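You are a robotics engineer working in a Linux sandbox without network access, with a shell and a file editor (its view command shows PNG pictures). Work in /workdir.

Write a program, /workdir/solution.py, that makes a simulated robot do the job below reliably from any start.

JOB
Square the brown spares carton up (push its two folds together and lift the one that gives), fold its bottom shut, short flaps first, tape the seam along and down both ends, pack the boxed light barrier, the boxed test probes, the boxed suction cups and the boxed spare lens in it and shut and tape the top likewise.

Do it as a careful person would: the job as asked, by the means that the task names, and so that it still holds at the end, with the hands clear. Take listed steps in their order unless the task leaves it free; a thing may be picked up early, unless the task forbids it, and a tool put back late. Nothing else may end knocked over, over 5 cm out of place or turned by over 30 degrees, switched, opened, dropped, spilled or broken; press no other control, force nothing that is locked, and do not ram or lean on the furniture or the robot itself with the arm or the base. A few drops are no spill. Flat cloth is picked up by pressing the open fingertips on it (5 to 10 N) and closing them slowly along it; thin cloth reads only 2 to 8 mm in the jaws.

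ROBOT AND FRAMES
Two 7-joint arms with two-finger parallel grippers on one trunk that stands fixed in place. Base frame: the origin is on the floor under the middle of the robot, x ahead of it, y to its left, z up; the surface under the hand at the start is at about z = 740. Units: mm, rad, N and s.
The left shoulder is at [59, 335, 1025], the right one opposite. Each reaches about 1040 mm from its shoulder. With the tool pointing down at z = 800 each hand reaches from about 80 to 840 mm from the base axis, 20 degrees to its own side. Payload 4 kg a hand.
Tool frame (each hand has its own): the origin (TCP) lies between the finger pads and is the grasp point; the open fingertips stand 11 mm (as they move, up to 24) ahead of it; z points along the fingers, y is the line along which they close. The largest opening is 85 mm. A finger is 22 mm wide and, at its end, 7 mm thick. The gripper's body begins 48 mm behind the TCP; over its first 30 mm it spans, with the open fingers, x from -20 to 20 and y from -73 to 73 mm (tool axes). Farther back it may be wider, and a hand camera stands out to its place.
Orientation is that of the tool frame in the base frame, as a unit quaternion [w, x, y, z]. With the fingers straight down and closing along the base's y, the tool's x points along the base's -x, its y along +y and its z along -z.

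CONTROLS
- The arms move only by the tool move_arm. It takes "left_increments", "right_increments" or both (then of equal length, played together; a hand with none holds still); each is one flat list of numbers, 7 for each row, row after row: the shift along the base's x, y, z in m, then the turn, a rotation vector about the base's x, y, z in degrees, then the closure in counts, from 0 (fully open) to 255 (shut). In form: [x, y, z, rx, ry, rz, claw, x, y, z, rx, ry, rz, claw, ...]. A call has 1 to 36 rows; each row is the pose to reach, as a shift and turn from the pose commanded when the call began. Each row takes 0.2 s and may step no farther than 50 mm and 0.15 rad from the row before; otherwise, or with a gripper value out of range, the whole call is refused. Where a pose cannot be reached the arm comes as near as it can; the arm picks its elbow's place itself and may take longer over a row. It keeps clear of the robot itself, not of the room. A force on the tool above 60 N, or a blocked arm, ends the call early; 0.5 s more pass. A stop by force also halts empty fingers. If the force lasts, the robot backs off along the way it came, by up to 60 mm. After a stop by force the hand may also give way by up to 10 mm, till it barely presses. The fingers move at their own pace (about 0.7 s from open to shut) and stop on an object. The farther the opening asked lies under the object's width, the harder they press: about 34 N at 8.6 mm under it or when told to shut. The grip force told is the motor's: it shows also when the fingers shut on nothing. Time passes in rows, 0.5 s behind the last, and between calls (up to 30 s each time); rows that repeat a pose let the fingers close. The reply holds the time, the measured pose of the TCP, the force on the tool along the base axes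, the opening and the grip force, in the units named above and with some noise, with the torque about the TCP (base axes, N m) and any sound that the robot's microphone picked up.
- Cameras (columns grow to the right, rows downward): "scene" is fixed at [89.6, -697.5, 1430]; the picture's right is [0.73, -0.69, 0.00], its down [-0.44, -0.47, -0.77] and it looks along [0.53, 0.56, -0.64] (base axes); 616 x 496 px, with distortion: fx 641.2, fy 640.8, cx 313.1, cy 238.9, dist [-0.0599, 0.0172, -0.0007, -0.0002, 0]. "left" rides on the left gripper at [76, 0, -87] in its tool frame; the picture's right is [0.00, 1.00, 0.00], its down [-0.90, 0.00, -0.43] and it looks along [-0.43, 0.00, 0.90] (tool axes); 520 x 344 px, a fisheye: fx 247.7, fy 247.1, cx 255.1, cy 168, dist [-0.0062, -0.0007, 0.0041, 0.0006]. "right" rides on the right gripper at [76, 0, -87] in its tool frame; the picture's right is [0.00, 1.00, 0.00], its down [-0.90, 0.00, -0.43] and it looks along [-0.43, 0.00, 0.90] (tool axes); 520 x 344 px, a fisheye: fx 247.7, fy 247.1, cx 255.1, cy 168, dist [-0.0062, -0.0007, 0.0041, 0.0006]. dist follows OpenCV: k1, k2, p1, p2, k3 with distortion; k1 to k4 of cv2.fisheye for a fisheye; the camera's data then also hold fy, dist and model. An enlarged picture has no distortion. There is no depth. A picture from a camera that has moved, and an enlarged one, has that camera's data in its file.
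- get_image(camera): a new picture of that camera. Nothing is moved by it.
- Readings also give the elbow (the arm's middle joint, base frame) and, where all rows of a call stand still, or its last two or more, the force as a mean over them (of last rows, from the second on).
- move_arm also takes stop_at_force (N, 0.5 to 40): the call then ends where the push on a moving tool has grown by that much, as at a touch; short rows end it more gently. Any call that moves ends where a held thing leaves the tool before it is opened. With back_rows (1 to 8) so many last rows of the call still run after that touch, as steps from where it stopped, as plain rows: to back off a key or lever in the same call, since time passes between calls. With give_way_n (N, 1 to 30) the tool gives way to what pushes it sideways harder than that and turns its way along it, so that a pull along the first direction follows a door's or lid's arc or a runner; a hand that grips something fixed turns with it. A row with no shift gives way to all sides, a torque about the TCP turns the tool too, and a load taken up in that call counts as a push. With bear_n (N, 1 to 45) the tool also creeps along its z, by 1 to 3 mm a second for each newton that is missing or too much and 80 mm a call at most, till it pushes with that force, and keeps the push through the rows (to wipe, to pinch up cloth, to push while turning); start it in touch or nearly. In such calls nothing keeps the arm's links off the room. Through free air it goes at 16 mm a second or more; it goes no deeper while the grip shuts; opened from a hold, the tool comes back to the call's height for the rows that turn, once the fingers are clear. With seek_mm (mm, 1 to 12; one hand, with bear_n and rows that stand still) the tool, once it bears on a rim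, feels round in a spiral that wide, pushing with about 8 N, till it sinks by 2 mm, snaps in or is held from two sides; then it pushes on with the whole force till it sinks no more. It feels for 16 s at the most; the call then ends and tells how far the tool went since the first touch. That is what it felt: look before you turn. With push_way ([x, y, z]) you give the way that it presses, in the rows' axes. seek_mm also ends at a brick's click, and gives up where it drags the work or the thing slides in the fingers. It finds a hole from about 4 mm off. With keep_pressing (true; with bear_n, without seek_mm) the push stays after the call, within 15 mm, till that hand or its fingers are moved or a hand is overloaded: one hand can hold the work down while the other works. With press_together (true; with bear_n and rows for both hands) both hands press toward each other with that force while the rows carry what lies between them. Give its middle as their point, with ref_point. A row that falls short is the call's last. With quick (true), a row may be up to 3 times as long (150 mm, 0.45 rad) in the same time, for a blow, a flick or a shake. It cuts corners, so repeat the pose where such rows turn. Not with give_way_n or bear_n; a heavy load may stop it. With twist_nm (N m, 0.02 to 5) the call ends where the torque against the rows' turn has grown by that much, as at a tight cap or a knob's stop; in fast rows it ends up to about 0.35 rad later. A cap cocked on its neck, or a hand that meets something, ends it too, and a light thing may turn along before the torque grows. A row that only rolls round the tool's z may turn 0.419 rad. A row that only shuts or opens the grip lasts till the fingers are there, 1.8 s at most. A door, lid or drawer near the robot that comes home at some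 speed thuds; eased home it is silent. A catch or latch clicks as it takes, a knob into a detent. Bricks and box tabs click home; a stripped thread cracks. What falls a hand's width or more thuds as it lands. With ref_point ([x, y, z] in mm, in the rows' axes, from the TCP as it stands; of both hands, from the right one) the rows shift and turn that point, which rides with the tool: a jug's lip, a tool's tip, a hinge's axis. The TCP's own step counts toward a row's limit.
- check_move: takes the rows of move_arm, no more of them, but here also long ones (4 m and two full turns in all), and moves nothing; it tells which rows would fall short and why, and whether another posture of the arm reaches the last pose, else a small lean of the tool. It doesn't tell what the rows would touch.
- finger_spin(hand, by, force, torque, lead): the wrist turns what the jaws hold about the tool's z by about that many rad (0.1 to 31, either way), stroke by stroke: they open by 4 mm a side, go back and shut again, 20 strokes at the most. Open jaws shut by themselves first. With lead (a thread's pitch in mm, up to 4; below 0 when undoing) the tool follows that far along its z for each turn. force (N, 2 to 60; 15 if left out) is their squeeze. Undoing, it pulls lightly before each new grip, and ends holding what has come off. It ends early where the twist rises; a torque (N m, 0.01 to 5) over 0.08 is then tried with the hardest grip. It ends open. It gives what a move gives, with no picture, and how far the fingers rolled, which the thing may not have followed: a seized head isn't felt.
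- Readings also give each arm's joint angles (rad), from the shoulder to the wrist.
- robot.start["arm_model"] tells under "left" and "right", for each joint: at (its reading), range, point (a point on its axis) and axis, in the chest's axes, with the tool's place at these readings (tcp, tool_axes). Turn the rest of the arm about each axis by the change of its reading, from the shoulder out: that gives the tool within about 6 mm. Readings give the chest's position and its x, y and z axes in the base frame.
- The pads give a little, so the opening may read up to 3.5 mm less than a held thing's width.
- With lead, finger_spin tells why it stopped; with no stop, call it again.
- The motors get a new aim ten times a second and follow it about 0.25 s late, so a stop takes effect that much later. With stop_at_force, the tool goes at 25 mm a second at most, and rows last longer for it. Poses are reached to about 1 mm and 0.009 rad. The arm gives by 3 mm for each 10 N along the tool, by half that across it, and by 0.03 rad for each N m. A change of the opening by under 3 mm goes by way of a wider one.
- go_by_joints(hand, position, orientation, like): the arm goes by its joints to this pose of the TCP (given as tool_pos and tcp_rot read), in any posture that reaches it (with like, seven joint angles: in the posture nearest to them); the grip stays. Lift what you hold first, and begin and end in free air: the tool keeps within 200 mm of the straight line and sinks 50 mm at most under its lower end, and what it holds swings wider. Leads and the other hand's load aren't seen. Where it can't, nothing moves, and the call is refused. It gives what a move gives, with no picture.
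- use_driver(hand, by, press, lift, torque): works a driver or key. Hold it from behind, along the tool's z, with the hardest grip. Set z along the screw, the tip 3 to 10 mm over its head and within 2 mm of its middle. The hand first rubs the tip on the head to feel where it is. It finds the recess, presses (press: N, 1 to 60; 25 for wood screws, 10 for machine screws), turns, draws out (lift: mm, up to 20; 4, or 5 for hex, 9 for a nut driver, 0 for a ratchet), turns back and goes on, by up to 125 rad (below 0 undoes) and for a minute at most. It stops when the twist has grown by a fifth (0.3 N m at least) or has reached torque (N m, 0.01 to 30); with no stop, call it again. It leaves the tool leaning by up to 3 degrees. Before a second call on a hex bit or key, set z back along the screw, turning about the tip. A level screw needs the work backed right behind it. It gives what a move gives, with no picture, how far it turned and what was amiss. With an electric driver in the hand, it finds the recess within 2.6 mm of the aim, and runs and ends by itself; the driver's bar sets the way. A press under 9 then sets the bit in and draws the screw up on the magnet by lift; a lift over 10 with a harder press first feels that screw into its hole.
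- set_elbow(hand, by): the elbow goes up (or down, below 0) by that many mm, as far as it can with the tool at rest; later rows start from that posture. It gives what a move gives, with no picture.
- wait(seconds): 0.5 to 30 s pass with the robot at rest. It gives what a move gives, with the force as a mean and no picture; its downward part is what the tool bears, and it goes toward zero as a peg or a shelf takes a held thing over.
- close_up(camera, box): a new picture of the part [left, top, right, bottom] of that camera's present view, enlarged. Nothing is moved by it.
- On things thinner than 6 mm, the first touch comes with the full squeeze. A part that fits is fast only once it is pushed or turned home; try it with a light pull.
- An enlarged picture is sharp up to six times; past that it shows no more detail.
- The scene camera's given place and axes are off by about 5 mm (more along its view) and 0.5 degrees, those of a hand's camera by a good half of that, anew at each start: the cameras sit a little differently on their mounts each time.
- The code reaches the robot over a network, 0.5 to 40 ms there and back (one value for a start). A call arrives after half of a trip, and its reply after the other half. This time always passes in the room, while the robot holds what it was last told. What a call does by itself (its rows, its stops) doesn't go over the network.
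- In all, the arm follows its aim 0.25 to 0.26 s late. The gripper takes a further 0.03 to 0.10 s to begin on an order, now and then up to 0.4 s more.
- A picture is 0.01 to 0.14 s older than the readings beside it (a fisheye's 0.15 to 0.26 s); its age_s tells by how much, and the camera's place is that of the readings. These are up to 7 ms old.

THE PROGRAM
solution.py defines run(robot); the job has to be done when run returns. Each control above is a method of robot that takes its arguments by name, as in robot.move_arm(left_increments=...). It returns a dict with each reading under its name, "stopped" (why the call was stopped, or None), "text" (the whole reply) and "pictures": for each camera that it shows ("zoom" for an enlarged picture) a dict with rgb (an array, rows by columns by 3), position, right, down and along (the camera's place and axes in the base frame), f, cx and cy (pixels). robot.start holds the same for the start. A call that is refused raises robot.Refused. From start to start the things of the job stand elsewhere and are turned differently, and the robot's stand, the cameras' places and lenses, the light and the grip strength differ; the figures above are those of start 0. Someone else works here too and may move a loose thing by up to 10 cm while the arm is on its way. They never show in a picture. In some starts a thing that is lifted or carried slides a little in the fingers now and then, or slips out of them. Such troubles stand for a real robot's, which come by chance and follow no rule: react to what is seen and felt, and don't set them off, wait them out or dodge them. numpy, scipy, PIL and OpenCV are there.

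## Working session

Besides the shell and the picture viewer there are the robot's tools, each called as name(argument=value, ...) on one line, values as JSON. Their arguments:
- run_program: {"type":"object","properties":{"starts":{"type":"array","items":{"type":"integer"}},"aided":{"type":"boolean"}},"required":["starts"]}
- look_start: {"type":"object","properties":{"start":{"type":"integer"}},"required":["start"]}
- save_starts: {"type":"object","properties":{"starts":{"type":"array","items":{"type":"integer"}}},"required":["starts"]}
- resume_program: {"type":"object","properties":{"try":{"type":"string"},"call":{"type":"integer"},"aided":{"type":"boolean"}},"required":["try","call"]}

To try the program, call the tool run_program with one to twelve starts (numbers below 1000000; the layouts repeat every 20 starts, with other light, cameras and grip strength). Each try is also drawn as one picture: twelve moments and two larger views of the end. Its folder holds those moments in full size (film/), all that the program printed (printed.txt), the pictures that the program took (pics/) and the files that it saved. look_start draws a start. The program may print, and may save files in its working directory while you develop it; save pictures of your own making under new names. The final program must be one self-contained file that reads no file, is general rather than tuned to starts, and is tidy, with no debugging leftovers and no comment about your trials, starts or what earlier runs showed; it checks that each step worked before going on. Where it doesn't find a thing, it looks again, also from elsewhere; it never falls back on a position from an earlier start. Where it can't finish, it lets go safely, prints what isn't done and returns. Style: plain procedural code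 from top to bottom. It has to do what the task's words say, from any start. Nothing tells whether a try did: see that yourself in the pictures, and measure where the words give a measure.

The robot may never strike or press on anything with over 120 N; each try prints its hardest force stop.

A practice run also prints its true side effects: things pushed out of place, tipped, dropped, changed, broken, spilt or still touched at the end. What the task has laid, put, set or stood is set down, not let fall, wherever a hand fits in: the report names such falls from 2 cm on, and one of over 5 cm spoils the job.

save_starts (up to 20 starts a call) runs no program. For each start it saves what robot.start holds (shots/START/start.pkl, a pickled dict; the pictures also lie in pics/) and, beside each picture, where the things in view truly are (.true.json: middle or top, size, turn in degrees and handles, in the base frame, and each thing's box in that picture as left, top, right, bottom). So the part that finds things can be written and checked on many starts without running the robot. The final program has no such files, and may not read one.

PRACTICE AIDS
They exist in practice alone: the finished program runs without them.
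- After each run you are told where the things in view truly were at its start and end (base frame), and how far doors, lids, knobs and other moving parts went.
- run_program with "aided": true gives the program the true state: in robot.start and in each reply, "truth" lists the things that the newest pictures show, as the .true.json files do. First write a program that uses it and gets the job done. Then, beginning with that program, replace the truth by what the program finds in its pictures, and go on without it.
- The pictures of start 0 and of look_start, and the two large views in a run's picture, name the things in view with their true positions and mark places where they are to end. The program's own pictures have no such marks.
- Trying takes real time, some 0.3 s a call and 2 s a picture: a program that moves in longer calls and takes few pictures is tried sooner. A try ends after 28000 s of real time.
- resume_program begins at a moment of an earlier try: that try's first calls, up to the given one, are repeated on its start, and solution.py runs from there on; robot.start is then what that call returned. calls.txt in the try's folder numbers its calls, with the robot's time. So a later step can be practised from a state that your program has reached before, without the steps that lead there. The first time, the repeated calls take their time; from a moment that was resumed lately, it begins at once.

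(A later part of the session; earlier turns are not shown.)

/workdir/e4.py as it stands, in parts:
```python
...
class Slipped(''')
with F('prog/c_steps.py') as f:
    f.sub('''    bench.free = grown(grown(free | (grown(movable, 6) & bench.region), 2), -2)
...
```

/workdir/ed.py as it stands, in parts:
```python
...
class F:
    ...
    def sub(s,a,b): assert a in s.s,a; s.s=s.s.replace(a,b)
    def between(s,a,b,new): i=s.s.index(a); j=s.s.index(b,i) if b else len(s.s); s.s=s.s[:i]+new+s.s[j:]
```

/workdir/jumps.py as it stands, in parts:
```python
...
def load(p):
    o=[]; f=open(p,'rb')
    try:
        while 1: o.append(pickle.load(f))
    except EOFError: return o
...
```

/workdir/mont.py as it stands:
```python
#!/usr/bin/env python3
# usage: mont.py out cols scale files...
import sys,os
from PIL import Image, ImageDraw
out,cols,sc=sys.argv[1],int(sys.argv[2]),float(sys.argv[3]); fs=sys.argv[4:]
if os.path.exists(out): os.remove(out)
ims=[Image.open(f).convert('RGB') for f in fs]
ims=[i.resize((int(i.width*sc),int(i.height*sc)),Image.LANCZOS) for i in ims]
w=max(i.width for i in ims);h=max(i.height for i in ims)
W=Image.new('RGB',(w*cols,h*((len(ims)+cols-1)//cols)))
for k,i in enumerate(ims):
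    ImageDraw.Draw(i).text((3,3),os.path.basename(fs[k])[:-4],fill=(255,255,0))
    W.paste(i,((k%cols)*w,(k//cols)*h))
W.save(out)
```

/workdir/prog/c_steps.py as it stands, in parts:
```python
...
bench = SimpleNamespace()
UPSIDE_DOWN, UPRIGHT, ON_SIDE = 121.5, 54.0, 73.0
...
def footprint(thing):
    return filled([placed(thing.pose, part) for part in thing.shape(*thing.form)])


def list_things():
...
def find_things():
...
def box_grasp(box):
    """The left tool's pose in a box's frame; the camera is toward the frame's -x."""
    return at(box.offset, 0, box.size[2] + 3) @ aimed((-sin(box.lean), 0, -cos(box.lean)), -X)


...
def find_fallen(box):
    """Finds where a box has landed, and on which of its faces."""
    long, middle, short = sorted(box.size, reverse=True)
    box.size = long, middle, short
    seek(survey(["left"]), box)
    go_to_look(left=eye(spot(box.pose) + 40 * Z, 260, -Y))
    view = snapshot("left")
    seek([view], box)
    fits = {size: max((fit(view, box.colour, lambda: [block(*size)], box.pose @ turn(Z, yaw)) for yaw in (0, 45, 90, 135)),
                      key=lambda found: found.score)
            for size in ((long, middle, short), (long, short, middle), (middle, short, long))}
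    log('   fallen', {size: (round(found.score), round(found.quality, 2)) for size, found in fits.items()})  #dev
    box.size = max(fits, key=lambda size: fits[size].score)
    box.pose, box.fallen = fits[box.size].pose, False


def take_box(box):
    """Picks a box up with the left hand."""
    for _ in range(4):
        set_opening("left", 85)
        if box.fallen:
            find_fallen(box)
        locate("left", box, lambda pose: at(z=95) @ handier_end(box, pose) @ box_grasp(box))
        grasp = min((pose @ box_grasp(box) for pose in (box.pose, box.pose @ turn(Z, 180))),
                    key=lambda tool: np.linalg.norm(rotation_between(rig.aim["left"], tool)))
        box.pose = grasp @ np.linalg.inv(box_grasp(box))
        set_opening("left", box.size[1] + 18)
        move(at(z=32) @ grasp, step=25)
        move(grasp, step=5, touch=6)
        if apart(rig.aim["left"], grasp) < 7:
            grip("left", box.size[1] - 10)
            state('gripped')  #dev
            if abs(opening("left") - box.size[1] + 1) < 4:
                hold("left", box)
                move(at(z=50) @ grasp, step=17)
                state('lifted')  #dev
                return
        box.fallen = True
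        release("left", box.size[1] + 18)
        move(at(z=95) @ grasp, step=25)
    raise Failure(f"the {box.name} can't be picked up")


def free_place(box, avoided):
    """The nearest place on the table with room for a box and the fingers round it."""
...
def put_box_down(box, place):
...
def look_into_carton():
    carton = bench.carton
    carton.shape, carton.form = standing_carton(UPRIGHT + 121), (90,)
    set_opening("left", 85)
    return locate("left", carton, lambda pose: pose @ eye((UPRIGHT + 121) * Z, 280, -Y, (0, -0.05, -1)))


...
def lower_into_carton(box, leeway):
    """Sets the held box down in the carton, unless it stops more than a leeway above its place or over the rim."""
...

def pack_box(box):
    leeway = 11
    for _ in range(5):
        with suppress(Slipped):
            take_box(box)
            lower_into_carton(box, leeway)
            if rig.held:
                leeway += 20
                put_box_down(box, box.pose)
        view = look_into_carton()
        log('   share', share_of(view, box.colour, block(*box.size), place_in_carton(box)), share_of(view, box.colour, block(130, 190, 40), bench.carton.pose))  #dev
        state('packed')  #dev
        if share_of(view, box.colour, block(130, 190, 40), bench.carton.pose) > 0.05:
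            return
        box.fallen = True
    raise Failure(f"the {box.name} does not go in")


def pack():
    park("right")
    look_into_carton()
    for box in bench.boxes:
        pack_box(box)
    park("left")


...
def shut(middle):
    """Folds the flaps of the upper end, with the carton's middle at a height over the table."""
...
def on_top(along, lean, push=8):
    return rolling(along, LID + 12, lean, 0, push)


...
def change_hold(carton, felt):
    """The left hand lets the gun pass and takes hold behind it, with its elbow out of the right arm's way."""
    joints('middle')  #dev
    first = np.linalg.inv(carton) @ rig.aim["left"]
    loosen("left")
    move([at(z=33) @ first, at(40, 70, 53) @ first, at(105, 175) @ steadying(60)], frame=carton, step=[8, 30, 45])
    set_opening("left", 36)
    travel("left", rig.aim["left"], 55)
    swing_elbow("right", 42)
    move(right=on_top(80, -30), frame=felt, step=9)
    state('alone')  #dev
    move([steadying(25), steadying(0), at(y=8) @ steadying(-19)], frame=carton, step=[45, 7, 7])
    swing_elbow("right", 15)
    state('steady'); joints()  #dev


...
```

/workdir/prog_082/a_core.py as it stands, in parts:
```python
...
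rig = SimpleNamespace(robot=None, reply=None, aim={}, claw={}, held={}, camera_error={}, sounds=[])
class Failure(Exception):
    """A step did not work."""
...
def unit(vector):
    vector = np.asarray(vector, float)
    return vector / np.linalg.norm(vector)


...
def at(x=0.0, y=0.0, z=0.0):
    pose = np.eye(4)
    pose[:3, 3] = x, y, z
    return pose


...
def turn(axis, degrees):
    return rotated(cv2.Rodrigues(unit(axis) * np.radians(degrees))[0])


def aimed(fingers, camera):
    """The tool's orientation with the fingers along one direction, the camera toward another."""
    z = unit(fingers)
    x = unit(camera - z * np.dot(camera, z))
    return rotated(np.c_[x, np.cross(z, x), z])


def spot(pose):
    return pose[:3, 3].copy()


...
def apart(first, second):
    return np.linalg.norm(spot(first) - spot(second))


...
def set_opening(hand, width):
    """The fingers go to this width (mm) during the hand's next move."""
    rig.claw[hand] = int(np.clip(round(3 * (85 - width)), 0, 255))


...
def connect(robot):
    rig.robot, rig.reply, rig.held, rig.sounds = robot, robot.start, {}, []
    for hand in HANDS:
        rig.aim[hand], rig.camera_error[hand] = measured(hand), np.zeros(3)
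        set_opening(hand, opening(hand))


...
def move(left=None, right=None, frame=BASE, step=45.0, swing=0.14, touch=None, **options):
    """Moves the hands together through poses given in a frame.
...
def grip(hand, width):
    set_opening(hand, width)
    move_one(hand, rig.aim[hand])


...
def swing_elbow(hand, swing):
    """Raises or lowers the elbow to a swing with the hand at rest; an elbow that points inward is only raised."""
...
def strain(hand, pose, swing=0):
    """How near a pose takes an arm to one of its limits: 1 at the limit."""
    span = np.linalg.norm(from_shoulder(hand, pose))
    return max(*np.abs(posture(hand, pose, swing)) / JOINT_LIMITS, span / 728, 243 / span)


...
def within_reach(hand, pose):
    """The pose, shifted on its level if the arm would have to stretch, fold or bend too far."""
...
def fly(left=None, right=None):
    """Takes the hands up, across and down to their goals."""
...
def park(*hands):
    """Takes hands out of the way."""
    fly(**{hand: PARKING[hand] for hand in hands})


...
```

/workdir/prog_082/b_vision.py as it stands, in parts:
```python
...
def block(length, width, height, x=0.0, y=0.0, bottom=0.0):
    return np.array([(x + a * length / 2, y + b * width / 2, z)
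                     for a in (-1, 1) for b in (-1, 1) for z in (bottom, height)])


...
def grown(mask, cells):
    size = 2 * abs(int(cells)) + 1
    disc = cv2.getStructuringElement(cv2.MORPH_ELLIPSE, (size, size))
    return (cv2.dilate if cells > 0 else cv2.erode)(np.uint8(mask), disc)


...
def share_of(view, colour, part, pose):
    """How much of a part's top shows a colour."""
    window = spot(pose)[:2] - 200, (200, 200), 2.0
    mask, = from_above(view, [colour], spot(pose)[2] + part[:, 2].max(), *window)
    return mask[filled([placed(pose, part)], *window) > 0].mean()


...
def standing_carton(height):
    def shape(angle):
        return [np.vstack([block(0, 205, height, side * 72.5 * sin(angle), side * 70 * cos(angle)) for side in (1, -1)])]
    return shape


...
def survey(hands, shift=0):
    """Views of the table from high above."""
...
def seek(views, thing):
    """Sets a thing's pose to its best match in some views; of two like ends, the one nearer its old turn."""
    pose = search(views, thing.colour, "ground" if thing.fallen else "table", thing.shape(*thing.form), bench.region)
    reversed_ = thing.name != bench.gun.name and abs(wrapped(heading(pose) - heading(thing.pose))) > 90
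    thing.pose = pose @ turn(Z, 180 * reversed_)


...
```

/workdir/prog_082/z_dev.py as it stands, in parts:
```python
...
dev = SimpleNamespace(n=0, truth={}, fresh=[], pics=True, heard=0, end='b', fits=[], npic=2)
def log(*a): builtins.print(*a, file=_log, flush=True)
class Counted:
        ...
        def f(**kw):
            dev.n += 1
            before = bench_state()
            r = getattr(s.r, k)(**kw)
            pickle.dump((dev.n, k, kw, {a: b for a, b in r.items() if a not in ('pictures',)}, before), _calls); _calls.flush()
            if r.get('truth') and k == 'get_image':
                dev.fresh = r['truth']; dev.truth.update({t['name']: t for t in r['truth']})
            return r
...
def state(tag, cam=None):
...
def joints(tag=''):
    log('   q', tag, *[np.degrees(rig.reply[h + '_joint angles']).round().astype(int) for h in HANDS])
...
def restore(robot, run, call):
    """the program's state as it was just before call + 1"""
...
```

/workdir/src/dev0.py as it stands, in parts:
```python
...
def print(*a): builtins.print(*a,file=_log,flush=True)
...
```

```bash
cd /workdir; cat runs/084_*/log.txt | cut -c1-160 | sed -E 's/np.float64//g' | head -30; ls runs/084_start156/pics | grep left.png | tail -22 | tr '\n' ' '
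```

```text
   fit t524 carton [ 458. -190.] 8.0 [84.3] q0.84 err [ 2.4 -0.3] -0.0 th 88
   fit t531 t barrier [553. 199.] 76.6  q0.91 err [ 1.2 -0.6] 0.6
gripped   t535 #226  F [ 0.2 -0.4  1.2] [ 0.7 -0.9  0.1] w 45 49 
lifted    t536 #227  F [-0.5  0.1 -1.1] [-0.4  0.3  0.1] w 45 49 
SLIPPED   t538 #229  F [0.  0.5 1.1] [-0.7  0.4 -0.2] w 36 49 {'thud': 1}
    boxed light barrier [ 558.   213.8 1039.9]
   q OFF LIKE left [-48.  -0.  -3.  14. -14.   5.  70.] [ -3  32  -3  70 -23  85 107] [-28  14  -1  77   0  89  27]
   stop: stopped (left hand): the held thing left the tool; the commanded pose is now the measured one
   fit t546 carton [ 458. -189.] 7.9 [85.] q0.85 err [2.5 0.3] -0.1 th 88
   share 0.0 0.0
packed    t546 #234  F [-0.1  0.7  0. ] [-0.4 -0.2 -0.3] w 85 49 
   fallen {(90, 46, 32): (3857, (1.0)), (90, 32, 46): (2550, (0.7)), (46, 32, 90): (1507, (0.63))}
   fit t568 t barrier [490. 242.] -67.5  q0.99 err [ 1.7 -1. ] 0.5
   stop: stopped in row 7 (left hand): the force on the tool changed by as much as was asked; the commanded pose now lies on the row's line, as far along as the
   fallen {(90, 46, 32): (3862, (1.0)), (90, 32, 46): (2548, (0.7)), (46, 32, 90): (1504, (0.71))}
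   fit t601 t barrier [490. 242.] -68.2  q0.99 err [ 1.9 -1.2] -0.2
   stop: stopped in row 7 (left hand): the force on the tool changed by as much as was asked; the commanded pose now lies on the row's line, as far along as the
   fallen {(90, 46, 32): (3860, (1.0)), (90, 32, 46): (2546, (0.7)), (46, 32, 90): (1506, (0.64))}
   fit t635 t barrier [490. 242.] -68.2  q0.99 err [ 1.7 -1.2] -0.2
   stop: stopped in row 7 (left hand): the force on the tool changed by as much as was asked; the commanded pose now lies on the row's line, as far along as the
   fallen {(90, 46, 32): (3869, (1.0)), (90, 32, 46): (2549, (0.7)), (46, 32, 90): (1506, (0.62))}
   fit t667 t barrier [490. 242.] -67.9  q0.99 err [ 1.6 -0.9] 0.1
   stop: stopped in row 7 (left hand): the force on the tool changed by as much as was asked; the commanded pose now lies on the row's line, as far along as the
FAILED the boxed light barrier can't be picked up
   q  [-11  27  -5 116 -39  36 106] [-28  14  -1  77   0  89  27]
257_left.png 262_left.png 273_left.png 276_left.png 279_left.png 283_left.png 289_left.png 297_left.png 300_left.png 304_left.png 310_left.png 318_left.png 321_left.png 325_left.png 331_left.png 339_left.png 342_left.png 346_left.png 352_left.png 
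```

```bash
cd /workdir; ./mont.py v/a.png 2 1 runs/084_start156/pics/346_left.png runs/084_start156/pics/352_left.png
```

```text
(no output)
```

View /workdir/v/a.png

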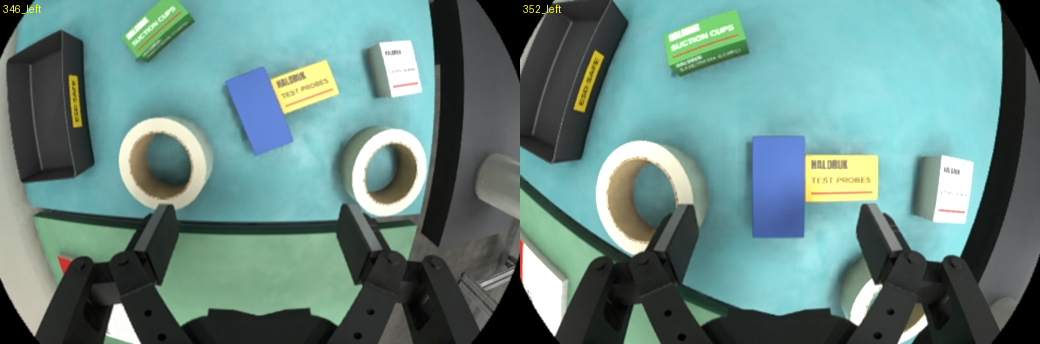

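```bash
cd /workdir; cat > e5.py <<'EOF'
from ed import F
with F('prog/c_steps.py') as f:
    f.sub('''def take_box(box):
    """Picks a box up with the left hand."""
    for _ in range(4):''', '''def slide_clear(box):
    """Slides a hemmed-in box away from its neighbours with the fingertips on its top."""
    shift = spot(free_place(box, grown(footprint(bench.carton), 8))) - spot(box.pose)
    way = unit(shift + X)
    top = at(*spot(box.pose) + box.size[2] * Z)
    tool = min((top @ aimed(-Z - lean * way, camera) @ at(z=-25) for lean in (0.3, 0) for camera in (way, -way)),
               key=lambda tool: max(strain("left", tool), strain("left", at(*shift) @ tool), 0.97))
    set_opening("left", 12)
    fly(within_reach("left", at(z=130) @ tool))
    if move([at(z=40) @ tool, at(z=-10) @ tool], step=5, touch=4):
        end = at(*shift - Z) @ rig.aim["left"]
        state('on box')  #dev
        move([end, at(z=30) @ end], step=8)
    log('   slid', shift)  #dev


def take_box(box):
    """Picks a box up with the left hand."""
    for attempt in range(5):''')
    f.sub('''        if apart(rig.aim["left"], grasp) < 7:
            grip("left", box.size[1] - 10)''', '''        hemmed_in = apart(rig.aim["left"], grasp) > 7
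        if not hemmed_in:
            grip("left", box.size[1] - 10)''')
    f.sub('''        move(at(z=95) @ grasp, step=25)
    raise Failure(f"the {box.name} can't be picked up")''', '''        move(at(z=95) @ grasp, step=25)
        if hemmed_in and attempt > 0:
            slide_clear(box)
    raise Failure(f"the {box.name} can't be picked up")''')
EOF
python3 e5.py; cat > prog/x3.py <<'EOF'
def run(robot):
    global short_flaps_are_down
    restore(robot, '084_start156', 234); bench.carton.shape = standing_carton(UPRIGHT + 121); bench.boxes[0].fallen = True
    real, count = short_flaps_are_down, []
    def short_flaps_are_down(m):
        count.append(1); return real(m) and len(count) > 1
    try:
        for box in bench.boxes: pack_box(box)
        park("left"); shut(UPRIGHT); state('held', 'scene')
    except Failure as e:
        log('FAILED', e); joints()
EOF
./mk.sh a_core.py b_vision.py c_steps.py z_dev.py x3.py; sed -n 232,236p runs/084_start156/calls.txt; grep -A8 SLIPPED runs/074_start126/log.txt | cut -c1-120 | grep fit
```

```text
232 544.5 s move_arm
233 545.6 s wait
234 545.6 s get_image
235 549.2 s go_by_joints
236 550.2 s wait
   fit t805 carton [ 458. -191.] 7.9 [86.4] q0.90 err [1.2 0.4] -0.1 th 88
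   fit t835 pare lens [511. -30.] 99.2  q1.00 err [2.1 0.3] 0.2
```

resume_program(try="084_start156", call=234, aided=true)

```text
start 156: the program ran to its end; ended at 566 s after 13 calls; force stops 1, the hardest at 60 N; side effects: sp carton back top is still touched; sp sensor was dropped, not set down; boxed light barrier was let fall 30 cm into its place; picture: runs/085_start156/film.png
truly, at the start (base frame, mm): brown spares carton middle [385.0, -78.0, 742.0], turned -103.0 degrees; boxed light barrier middle [474.0, 95.0, 756.0], turned 77.0 degrees; brown spares carton inside top [341.0, -68.0, 813.0], turned -103.0 degrees; boxed test probes middle [440.0, 214.0, 753.0], turned -160.0 degrees; boxed suction cups middle [612.0, 133.0, 757.0], turned -142.0 degrees; boxed spare lens middle [319.0, 181.0, 760.0], turned -166.0 degrees; leaflet middle [703.0, -195.0, 873.0], turned -89.0 degrees; brown spares carton back top flap middle [439.0, -233.0, 751.0], turned to 0.0 degrees (shut 90.0, open 0.0); cream tape roll middle [600.0, 300.0, 764.0], turned -90.0 degrees; brown spares carton front top flap middle [469.0, -96.0, 742.0], turned to 0.0 degrees (shut 90.0, open 0.0); brown spares carton left top flap middle [472.0, -66.0, 748.0], turned to 0.0 degrees (shut 90.0, open 0.0); brown spares carton back wall middle [354.0, -214.0, 751.0], turned to 178.0 degrees (shut 90.0, open 0.0); cream tape roll middle [330.0, 310.0, 764.0], turned -90.0 degrees; brown spares carton left wall middle [391.0, -48.0, 748.0], turned to 2.0 degrees (shut 90.0, open 0.0); brown spares carton back bottom flap middle [270.0, -195.0, 751.0], turned to 0.0 degrees (shut 90.0, open 0.0); brown spares carton front bottom flap middle [301.0, -59.0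, 742.0], turned to 0.0 degrees (shut 90.0, open 0.0)
truly, at the end (base frame, mm): brown spares carton middle [520.0, -183.0, 793.0], turned -85.0 degrees; boxed light barrier middle [417.0, -161.0, 763.0], turned -89.0 degrees; brown spares carton inside top [449.0, -189.0, 748.0], turned -85.0 degrees; boxed test probes middle [440.0, 214.0, 753.0], turned -160.0 degrees; boxed suction cups middle [612.0, 133.0, 757.0], turned -142.0 degrees; boxed spare lens middle [319.0, 181.0, 760.0], turned -166.0 degrees; brown spares carton left top flap middle [440.0, -89.0, 875.0], turned to -0.4 degrees (shut 90.0, open 0.0); brown spares carton back top flap middle [390.0, -198.0, 876.0], turned to 20.8 degrees (shut 90.0, open 0.0); brown spares carton front top flap middle [519.0, -183.0, 879.0], turned to 1.1 degrees (shut 90.0, open 0.0); brown spares carton left wall middle [440.0, -90.0, 793.0], turned to 88.1 degrees (shut 90.0, open 0.0); brown spares carton back wall middle [377.0, -199.0, 792.0], turned to 91.9 degrees (shut 90.0, open 0.0); brown spares carton right top flap middle [457.0, -293.0, 875.0], turned to 0.0 degrees (shut 90.0, open 0.0); brown spares carton left bottom flap middle [444.0, -125.0, 746.0], turned to 89.8 degrees (shut 90.0, open 0.0); brown spares carton back bottom flap middle [413.0, -196.0, 742.0], turned to 90.1 degrees (shut 90.0, open 0.0); brown spares carton front bottom flap middle [485.0, -186.0, 742.0], turned to 90.1 degrees (shut 90.0, open 0.0); brown spares carton right wall middle [457.0, -293.0, 793.0], turned to 88.1 degrees (shut 90.0, open 0.0)
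truly, parts that move: brown spares carton back top flap turns from 90 (shut) to 0 (open) degrees: 0 at the start, 0 to 21.2 on the way, 20.8 at the end; brown spares carton front top flap turns from 90 (shut) to 0 (open) degrees: 0 at the start, -1 to 1.1 on the way, 1.1 at the end; brown spares carton left top flap turns from 90 (shut) to 0 (open) degrees: 0 at the start, -0.4 to 0 on the way, -0.4 at the end; brown spares carton back wall turns from 90 (shut) to 0 (open) degrees: 178 at the start, 91.9 to 178 on the way, 91.9 at the end; brown spares carton left wall turns from 90 (shut) to 0 (open) degrees: 2 at the start, 2 to 88.1 on the way, 88.1 at the end; brown spares carton back bottom flap turns from 90 (shut) to 0 (open) degrees: 0 at the start, 0 to 90.1 on the way, 90.1 at the end; brown spares carton front bottom flap turns from 90 (shut) to 0 (open) degrees: 0 at the start, 0 to 90.1 on the way, 90.1 at the end; brown spares carton right top flap turns from 90 (shut) to 0 (open) degrees: 0 at the start, 0 to 0 on the way, 0 at the end
```

```bash
cd /workdir; cat runs/085_*/log.txt | grep -E "short|SHORT|fit|FAILED|held|stop|SLIP|slid|on box|room" | grep -v "as much as" | cut -c1-130
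```

```text
   stop: stopped in row 4 (left hand): the force on the tool passed its limit at 60 N (the readings are from after the stop); the 
FAILED stopped in row 4 (left hand): the force on the tool passed its limit at 60 N (the readings are from after the stop); the co
```

```bash
cd /workdir; cat > e5.py <<'EOF'
from ed import F
with F('prog/c_steps.py') as f:
    f.between('def pack_box(box):', 'def pack():', '''def is_in_carton(box):
    """Looks for a box in the carton, and on the table if it does not show there."""
    view = look_into_carton()
    log('   share', share_of(view, box.colour, block(130, 190, 40), bench.carton.pose)); state('packed')  #dev
    if share_of(view, box.colour, block(130, 190, 40), bench.carton.pose) > 0.03:
        return True
    find_fallen(box)
    return (footprint(box) & grown(footprint(bench.carton), -4)).any()


def pack_box(box):
    leeway = 11
    for _ in range(5):
        try:
            take_box(box)
            lower_into_carton(box, leeway)
        except Slipped as trouble:
            print(f"Packing is interrupted: {trouble}.")
        if rig.held:
            leeway += 20
            with suppress(Slipped):
                put_box_down(box, box.pose)
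        if is_in_carton(box):
            return
    raise Failure(f"the {box.name} does not go in")


''')
    f.sub('''    box.size = long, middle, short
    seek(survey(["left"]), box)''', '''    box.size, box.fallen = (long, middle, short), True
    seek(survey(["left"]), box)''')
EOF
python3 e5.py; cat > prog/x1.py <<'EOF'
def run(robot):
    global free_place
    dev.aided = True; dev.truth = {t['name']: t for t in robot.start.get('truth') or []}
    connect(Counted(robot)); list_things(); find_things(); park("right")
    blue, yellow, green, white = bench.boxes; real = free_place
    try:
        for box, other in ((yellow, green), (white, green)):
            take_box(box)
            set_opening("left", 0)
            locate_other = other.pose
            gap = other.size[1] / 2 + box.size[0] / 2 + 2
            places = [other.pose @ at(10 * s, s * gap) @ turn(Z, a) for s in (1, -1) for a in (90, -90)]
            set_opening("left", box.size[1] - 10)
            put_box_down(box, min(places, key=lambda P: strain("left", P @ box_grasp(box)) + 3 * (footprint(SimpleNamespace(pose=P, shape=box.shape, form=())) & (footprint(bench.carton) | footprint(yellow))).any()))
            log('TAKE', other.name); take_box(other); put_box_down(other, other.pose)
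            state('done', 'scene')
    except Failure as e:
        log('FAILED', e); joints()
EOF
./mk.sh a_core.py b_vision.py c_steps.py z_dev.py x1.py
```

```text
(no output)
```

run_program(starts=[144], aided=true)

```text
start 144: the program ran to its end; ended at 247 s after 121 calls; force stops 0; side effects: sp lens is still touched; picture: runs/086_start144/film.png
truly, at the start (base frame, mm): brown spares carton middle [453.0, -171.0, 742.0], turned -79.0 degrees; boxed light barrier middle [315.0, 10.0, 756.0], turned -53.0 degrees; brown spares carton inside top [409.0, -180.0, 813.0], turned -79.0 degrees; boxed test probes middle [457.0, 158.0, 753.0], turned 103.0 degrees; boxed suction cups middle [507.0, 38.0, 757.0], turned -11.0 degrees; boxed spare lens middle [637.0, 83.0, 760.0], turned -53.0 degrees; brown spares carton back wall middle [479.0, -308.0, 751.0], turned to 178.0 degrees (shut 90.0, open 0.0); brown spares carton back bottom flap middle [394.0, -325.0, 751.0], turned to 0.0 degrees (shut 90.0, open 0.0); brown spares carton right wall middle [485.0, -338.0, 744.0], turned to 2.0 degrees (shut 90.0, open 0.0); brown spares carton back top flap middle [564.0, -292.0, 751.0], turned to 0.0 degrees (shut 90.0, open 0.0); brown spares carton right bottom flap middle [404.0, -354.0, 744.0], turned to -0.0 degrees (shut 90.0, open 0.0); brown spares carton right top flap middle [566.0, -322.0, 744.0], turned to -0.0 degrees (shut 90.0, open 0.0); brown spares carton left wall middle [447.0, -141.0, 748.0], turned to 2.0 degrees (shut 90.0, open 0.0); brown spares carton front bottom flap middle [368.0, -187.0, 742.0], turned to 0.0 degrees (shut 90.0, open 0.0); cream tape roll middle [330.0, 260.0, 764.0], turned -90.0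 degrees; brown spares carton left bottom flap middle [366.0, -157.0, 748.0], turned to 0.0 degrees (shut 90.0, open 0.0)
truly, at the end (base frame, mm): brown spares carton middle [453.0, -171.0, 742.0], turned -79.0 degrees; boxed light barrier middle [315.0, 10.0, 756.0], turned -53.0 degrees; brown spares carton inside top [409.0, -180.0, 813.0], turned -79.0 degrees; boxed test probes middle [528.0, 94.0, 753.0], turned -100.0 degrees; boxed suction cups middle [460.0, 28.0, 757.0], turned -11.0 degrees; boxed spare lens middle [456.0, -16.0, 849.0], turned -180.0 degrees; brown spares carton left wall middle [447.0, -141.0, 748.0], turned to 2.0 degrees (shut 90.0, open 0.0); brown spares carton left top flap middle [528.0, -126.0, 748.0], turned to 0.0 degrees (shut 90.0, open 0.0); brown spares carton front top flap middle [537.0, -155.0, 742.0], turned to 0.0 degrees (shut 90.0, open 0.0); brown spares carton left bottom flap middle [366.0, -157.0, 748.0], turned to 0.0 degrees (shut 90.0, open 0.0); brown spares carton front bottom flap middle [368.0, -187.0, 742.0], turned to 0.0 degrees (shut 90.0, open 0.0); cream tape roll middle [600.0, 250.0, 764.0], turned -90.0 degrees; cream tape roll middle [330.0, 260.0, 764.0], turned -90.0 degrees; brown spares carton back wall middle [479.0, -308.0, 751.0], turned to 178.0 degrees (shut 90.0, open 0.0); brown spares carton back top flap middle [564.0, -292.0, 751.0], turned to 0.0 degrees (shut 90.0, open 0.0); brown spares carton back bottom flap middle [394.0, -325.0, 751.0], turned to 0.0 degrees (shut 90.0, open 0.0)
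truly, parts that move: brown spares carton back wall turns from 90 (shut) to 0 (open) degrees: 178 at the start, 178 to 178 on the way, 178 at the end; brown spares carton back bottom flap turns from 90 (shut) to 0 (open) degrees: 0 at the start, 0 to 0 on the way, 0 at the end; brown spares carton right wall turns from 90 (shut) to 0 (open) degrees: 2 at the start, 2 to 2 on the way, 2 at the end; brown spares carton back top flap turns from 90 (shut) to 0 (open) degrees: 0 at the start, 0 to 0 on the way, 0 at the end; brown spares carton right bottom flap turns from 90 (shut) to 0 (open) degrees: -0 at the start, -0 to -0 on the way, -0 at the end; brown spares carton right top flap turns from 90 (shut) to 0 (open) degrees: -0 at the start, -0 to -0 on the way, -0 at the end; brown spares carton left wall turns from 90 (shut) to 0 (open) degrees: 2 at the start, 2 to 2 on the way, 2 at the end; brown spares carton front bottom flap turns from 90 (shut) to 0 (open) degrees: 0 at the start, 0 to 0 on the way, 0 at the end
```

```bash
cd /workdir; tail -n +17 runs/086_*/log.txt | grep -E "TAKE|fit|FAILED|held|stop|SLIP|slid|on box|room|lifted" | cut -c1-110
```

```text
lifted    t105 #46  F [ 0.5  0.2 -0.8] [ 0.1  0.8 -0.1] w 42 85 
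   stop: stopped in row 7 (left hand): the force on the tool changed by as much as was asked; the commanded po
TAKE boxed suction cups
   fit t122 tion cups [508.  38.] -10.8  q0.82 err [1.4 0.2] 0.2
   stop: stopped in row 7 (left hand): the force on the tool changed by as much as was asked; the commanded po
   fit t154 tion cups [509.  38.] 169.0  q0.81 err [ 1.8 -0.1] -0.0
   stop: stopped in row 7 (left hand): the force on the tool changed by as much as was asked; the commanded po
   room 62.362793 [452.  24.] 0
   stop: stopped in row 27 (left hand): the force on the tool changed by as much as was asked; the commanded p
on box    t176 #83  F [-0.2  0.6  1.1] [-0.7  0.   0.3] w 12 85 
   slid [-56.8 -13.9   0. ]
   fit t211 tion cups [462.  28.] -11.3  q0.83 err [1.6 0.5] -0.3
lifted    t217 #104  F [ 0.3 -0.4 -0.7] [-0.3 -1.1  1.4] w 39 85 
   stop: stopped in row 7 (left hand): the force on the tool changed by as much as was asked; the commanded po
   fit t236 pare lens [638.  83.] 36.6  q0.99 err [1.  0.3] -0.4
lifted    t241 #118  F [ 0.   0.8 -2.1] [ 0.5  0.3 -0.1] w 48 85 
   stop: left hand out of reach, approached as far as the arm can: row 19 (row 19: joint 7 at its end (1 is at
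   stop: left hand out of reach, approached as far as the arm can: row 1 (row 1: joint 6, 7 at its end (1 is a
   stop: left hand out of reach, approached as far as the arm can: row 1 (row 1: joint 6, 7 at its end (1 is a
FAILED left hand out of reach, approached as far as the arm can: row 1 (row 1: joint 6, 7 at its end (1 is at 
```

```bash
cd /workdir; cat > e5.py <<'EOF'
from ed import F
with F('prog/c_steps.py') as f:
    f.sub('end = at(*shift - Z) @', 'end = at(*shift - 2 * Z) @')
    f.sub('''    swing_elbow("right", 42)
    move(right=on_top(80, -30), frame=felt, step=9)
    state('alone')  #dev''', '''    swing_elbow("right", dev.swing)
    move(right=on_top(80, -30), frame=felt, step=9)
    state('alone'); joints()  #dev''')
EOF
python3 e5.py; grep -B1 -A2 "STEP fold the bottom" runs/082_start142/log.txt | cut -c1-100; python3 - <<'EOF'
import pickle
f=open('/workdir/runs/082_start142/calls.pkl','rb'); C=[]
try:
    while 1: C.append(pickle.load(f))
except EOFError: pass
print([(c[0],c[1][:4],c[3].get('clock')) for c in C if 90<c[0]<106])
EOF
```

```text
down      t220 #95  F [-5.1 15.9  5.2] [  4.3 -18.6   4. ] w 48 47 
STEP fold the bottom shut
   fit t229 carton [ 455. -189.] 14.0 [92.8] q0.90 err [-1.3 -0. ] 0.0 th 87
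shorts    t240 #105 [392, -222, 861] -75.0 90 lb=94 lw=88 rb=93 F [ 0.5 -0.6  1.5] [ 1.4 -1.7  4.5] 
[(91, 'move', 205.6), (92, 'move', 211.4), (93, 'move', 213.6), (94, 'move', 217.3), (95, 'move', 220.1), (96, 'move', 222.4), (97, 'move', 224.1), (98, 'go_b', 227.2), (99, 'move', 228.4), (100, 'wait', 229.4), (101, 'get_', None), (102, 'go_b', 232.5), (103, 'go_b', 234.2), (104, 'move', 240.3), (105, 'get_', None)]
```

```bash
cd /workdir && ls && wc -l prog/*.py && grep -n "dev" prog/a_core.py prog/b_vision.py prog/c_steps.py | head -80
```

```text
__pycache__
e1.py
e2.py
e3.py
e4.py
e5.py
ed.py
f1.py
first.py
fk.py
g1.py
gp.py
h1.py
h2.py
jumps.py
k1.py
k2.py
kin.py
mk.sh
mock.py
mont.py
p1.py
pic.py
pics
prog
prog_055
prog_059
prog_061
prog_070
prog_074
prog_082
qs.py
refit.py
res.sh
runs
shots
solution.py
src
start0
sum.sh
t.py
tp.py
u.py
v
variant.cnt
  391 prog/a_core.py
  279 prog/b_vision.py
 1014 prog/c_steps.py
   18 prog/x1.py
   11 prog/x2.py
   11 prog/x3.py
  129 prog/z_dev.py
 1853 total
prog/a_core.py:154:            state('SLIPPED', 'scene'); log('   ', thing.name, spot(measured(hand)))  #dev
prog/a_core.py:185:    if stop: log('   stop:', stop[:170], 'F', force('left'), force('right'))  #dev
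prog/a_core.py:248:    log('   bear %.1f' % creep, force('left'), force(hand), rig.sounds)  #dev
prog/a_core.py:289:        joints('elbow %d by %d moved %.1f' % (swing, rise, apart(measured(hand), before)))  #dev
prog/a_core.py:318:        log('   REFUSED', hand, np.degrees(angles).round(), why); joints()  #dev
prog/a_core.py:320:    dev_travel(hand, angles)  #dev
prog/a_core.py:323:    if stop: log('   stop:', stop[:170])  #dev
prog/b_vision.py:234:    dev_fit(thing, found, view)  #dev
prog/b_vision.py:276:        log('   calibrated', hand, error)  #dev
prog/c_steps.py:44:        dev_fit(thing, SimpleNamespace(pose=thing.pose, form=(), quality=9), None)  #dev
prog/c_steps.py:63:    log('   print', round(left, 3), round(right, 3))  #dev
prog/c_steps.py:78:    log('   plan', bench.depth, *[spot(p)[:2] for p in (bench.turning, bench.squaring, bench.taping)])  #dev
prog/c_steps.py:134:    log('   fallen', {size: (round(found.score), round(found.quality, 2)) for size, found in fits.items()})  #dev
prog/c_steps.py:150:        state('on box')  #dev
prog/c_steps.py:152:    log('   slid', shift)  #dev
prog/c_steps.py:171:            state('gripped')  #dev
prog/c_steps.py:175:                state('lifted')  #dev
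prog/c_steps.py:198:                log('   room', room[index], points[index], yaw)  #dev
prog/c_steps.py:213:    state('put down')  #dev
prog/c_steps.py:226:    dev_map(area)  #dev
prog/c_steps.py:303:    state('45')  #dev
prog/c_steps.py:309:    state('95')  #dev
prog/c_steps.py:393:    state('squeezed')  #dev
prog/c_steps.py:402:    state('down')  #dev
prog/c_steps.py:454:    state('entry')  #dev
prog/c_steps.py:457:    log('   short', round(short, 1))  #dev
prog/c_steps.py:458:    state('set')  #dev
prog/c_steps.py:467:    log('   share', share_of(view, box.colour, block(130, 190, 40), bench.carton.pose)); state('packed')  #dev
prog/c_steps.py:555:    state('shorts')  #dev
prog/c_steps.py:556:    expect(l=85, r=85)  #dev
prog/c_steps.py:566:    state('pinched')  #dev
prog/c_steps.py:568:    state('52')  #dev
prog/c_steps.py:569:    expect(b=45)  #dev
prog/c_steps.py:575:    state('near')  #dev
prog/c_steps.py:584:    state('shut')  #dev
prog/c_steps.py:586:    state('held')  #dev
prog/c_steps.py:587:    expect(b=80, f=80)  #dev
prog/c_steps.py:608:    dev.end = 'b' if middle > 100 else 't'  #dev
prog/c_steps.py:615:        log('   SHORT FLAPS UP')  #dev
prog/c_steps.py:663:            log('   handy', x, y, yaw)  #dev
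prog/c_steps.py:695:    state('gun down'); joints()  #dev
prog/c_steps.py:700:    state('gun up'); joints()  #dev
prog/c_steps.py:717:    state('shifted')  #dev
prog/c_steps.py:734:        state('laid', 'scene')  #dev
prog/c_steps.py:804:    log('   gun tipped %.1f match %.2f' % (-np.degrees(rotation_between(grasp, GUN_GRASP))[1], match(grasp)))  #dev
prog/c_steps.py:807:    dev_tip()  #dev
prog/c_steps.py:813:    dev.heard = 0  #dev
prog/c_steps.py:826:    state('start')  #dev
prog/c_steps.py:833:    state('corner')  #dev
prog/c_steps.py:838:    state('middle')  #dev
prog/c_steps.py:839:    dev_tip()  #dev
prog/c_steps.py:850:    joints('middle')  #dev
prog/c_steps.py:856:    swing_elbow("right", dev.swing)
prog/c_steps.py:858:    state('alone'); joints()  #dev
prog/c_steps.py:861:    state('steady'); joints()  #dev
prog/c_steps.py:868:    state('edge')  #dev
prog/c_steps.py:874:            state('farther')  #dev
prog/c_steps.py:877:    state('last wall'); dev_tip()  #dev
prog/c_steps.py:879:    state('torn'); joints()  #dev
prog/c_steps.py:894:    log('   felt', spot(felt) - spot(carton))  #dev
prog/c_steps.py:899:    state('free', 'scene')  #dev
prog/c_steps.py:903:        joints('over')  #dev
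prog/c_steps.py:919:        log('   tape', hand, (tape_contrast(views[-1], placed(carton, [(0, side * 103, LID - depth) for depth in range(10, 90, 5)]), carton[:3, 0]) * 100).round().astype(int))  #dev
prog/c_steps.py:923:    log('   tape top', (on_seam * 100).round().astype(int))  #dev
prog/c_steps.py:959:            log('   TROUBLE', trouble); state('trouble', 'scene')  #dev
prog/c_steps.py:969:            log('   NOT TAPED')  #dev
prog/c_steps.py:1006:            log('STEP', name)  #dev
prog/c_steps.py:1009:            state('FAILED', 'scene'); joints(str(trouble)[:200])  #dev
```

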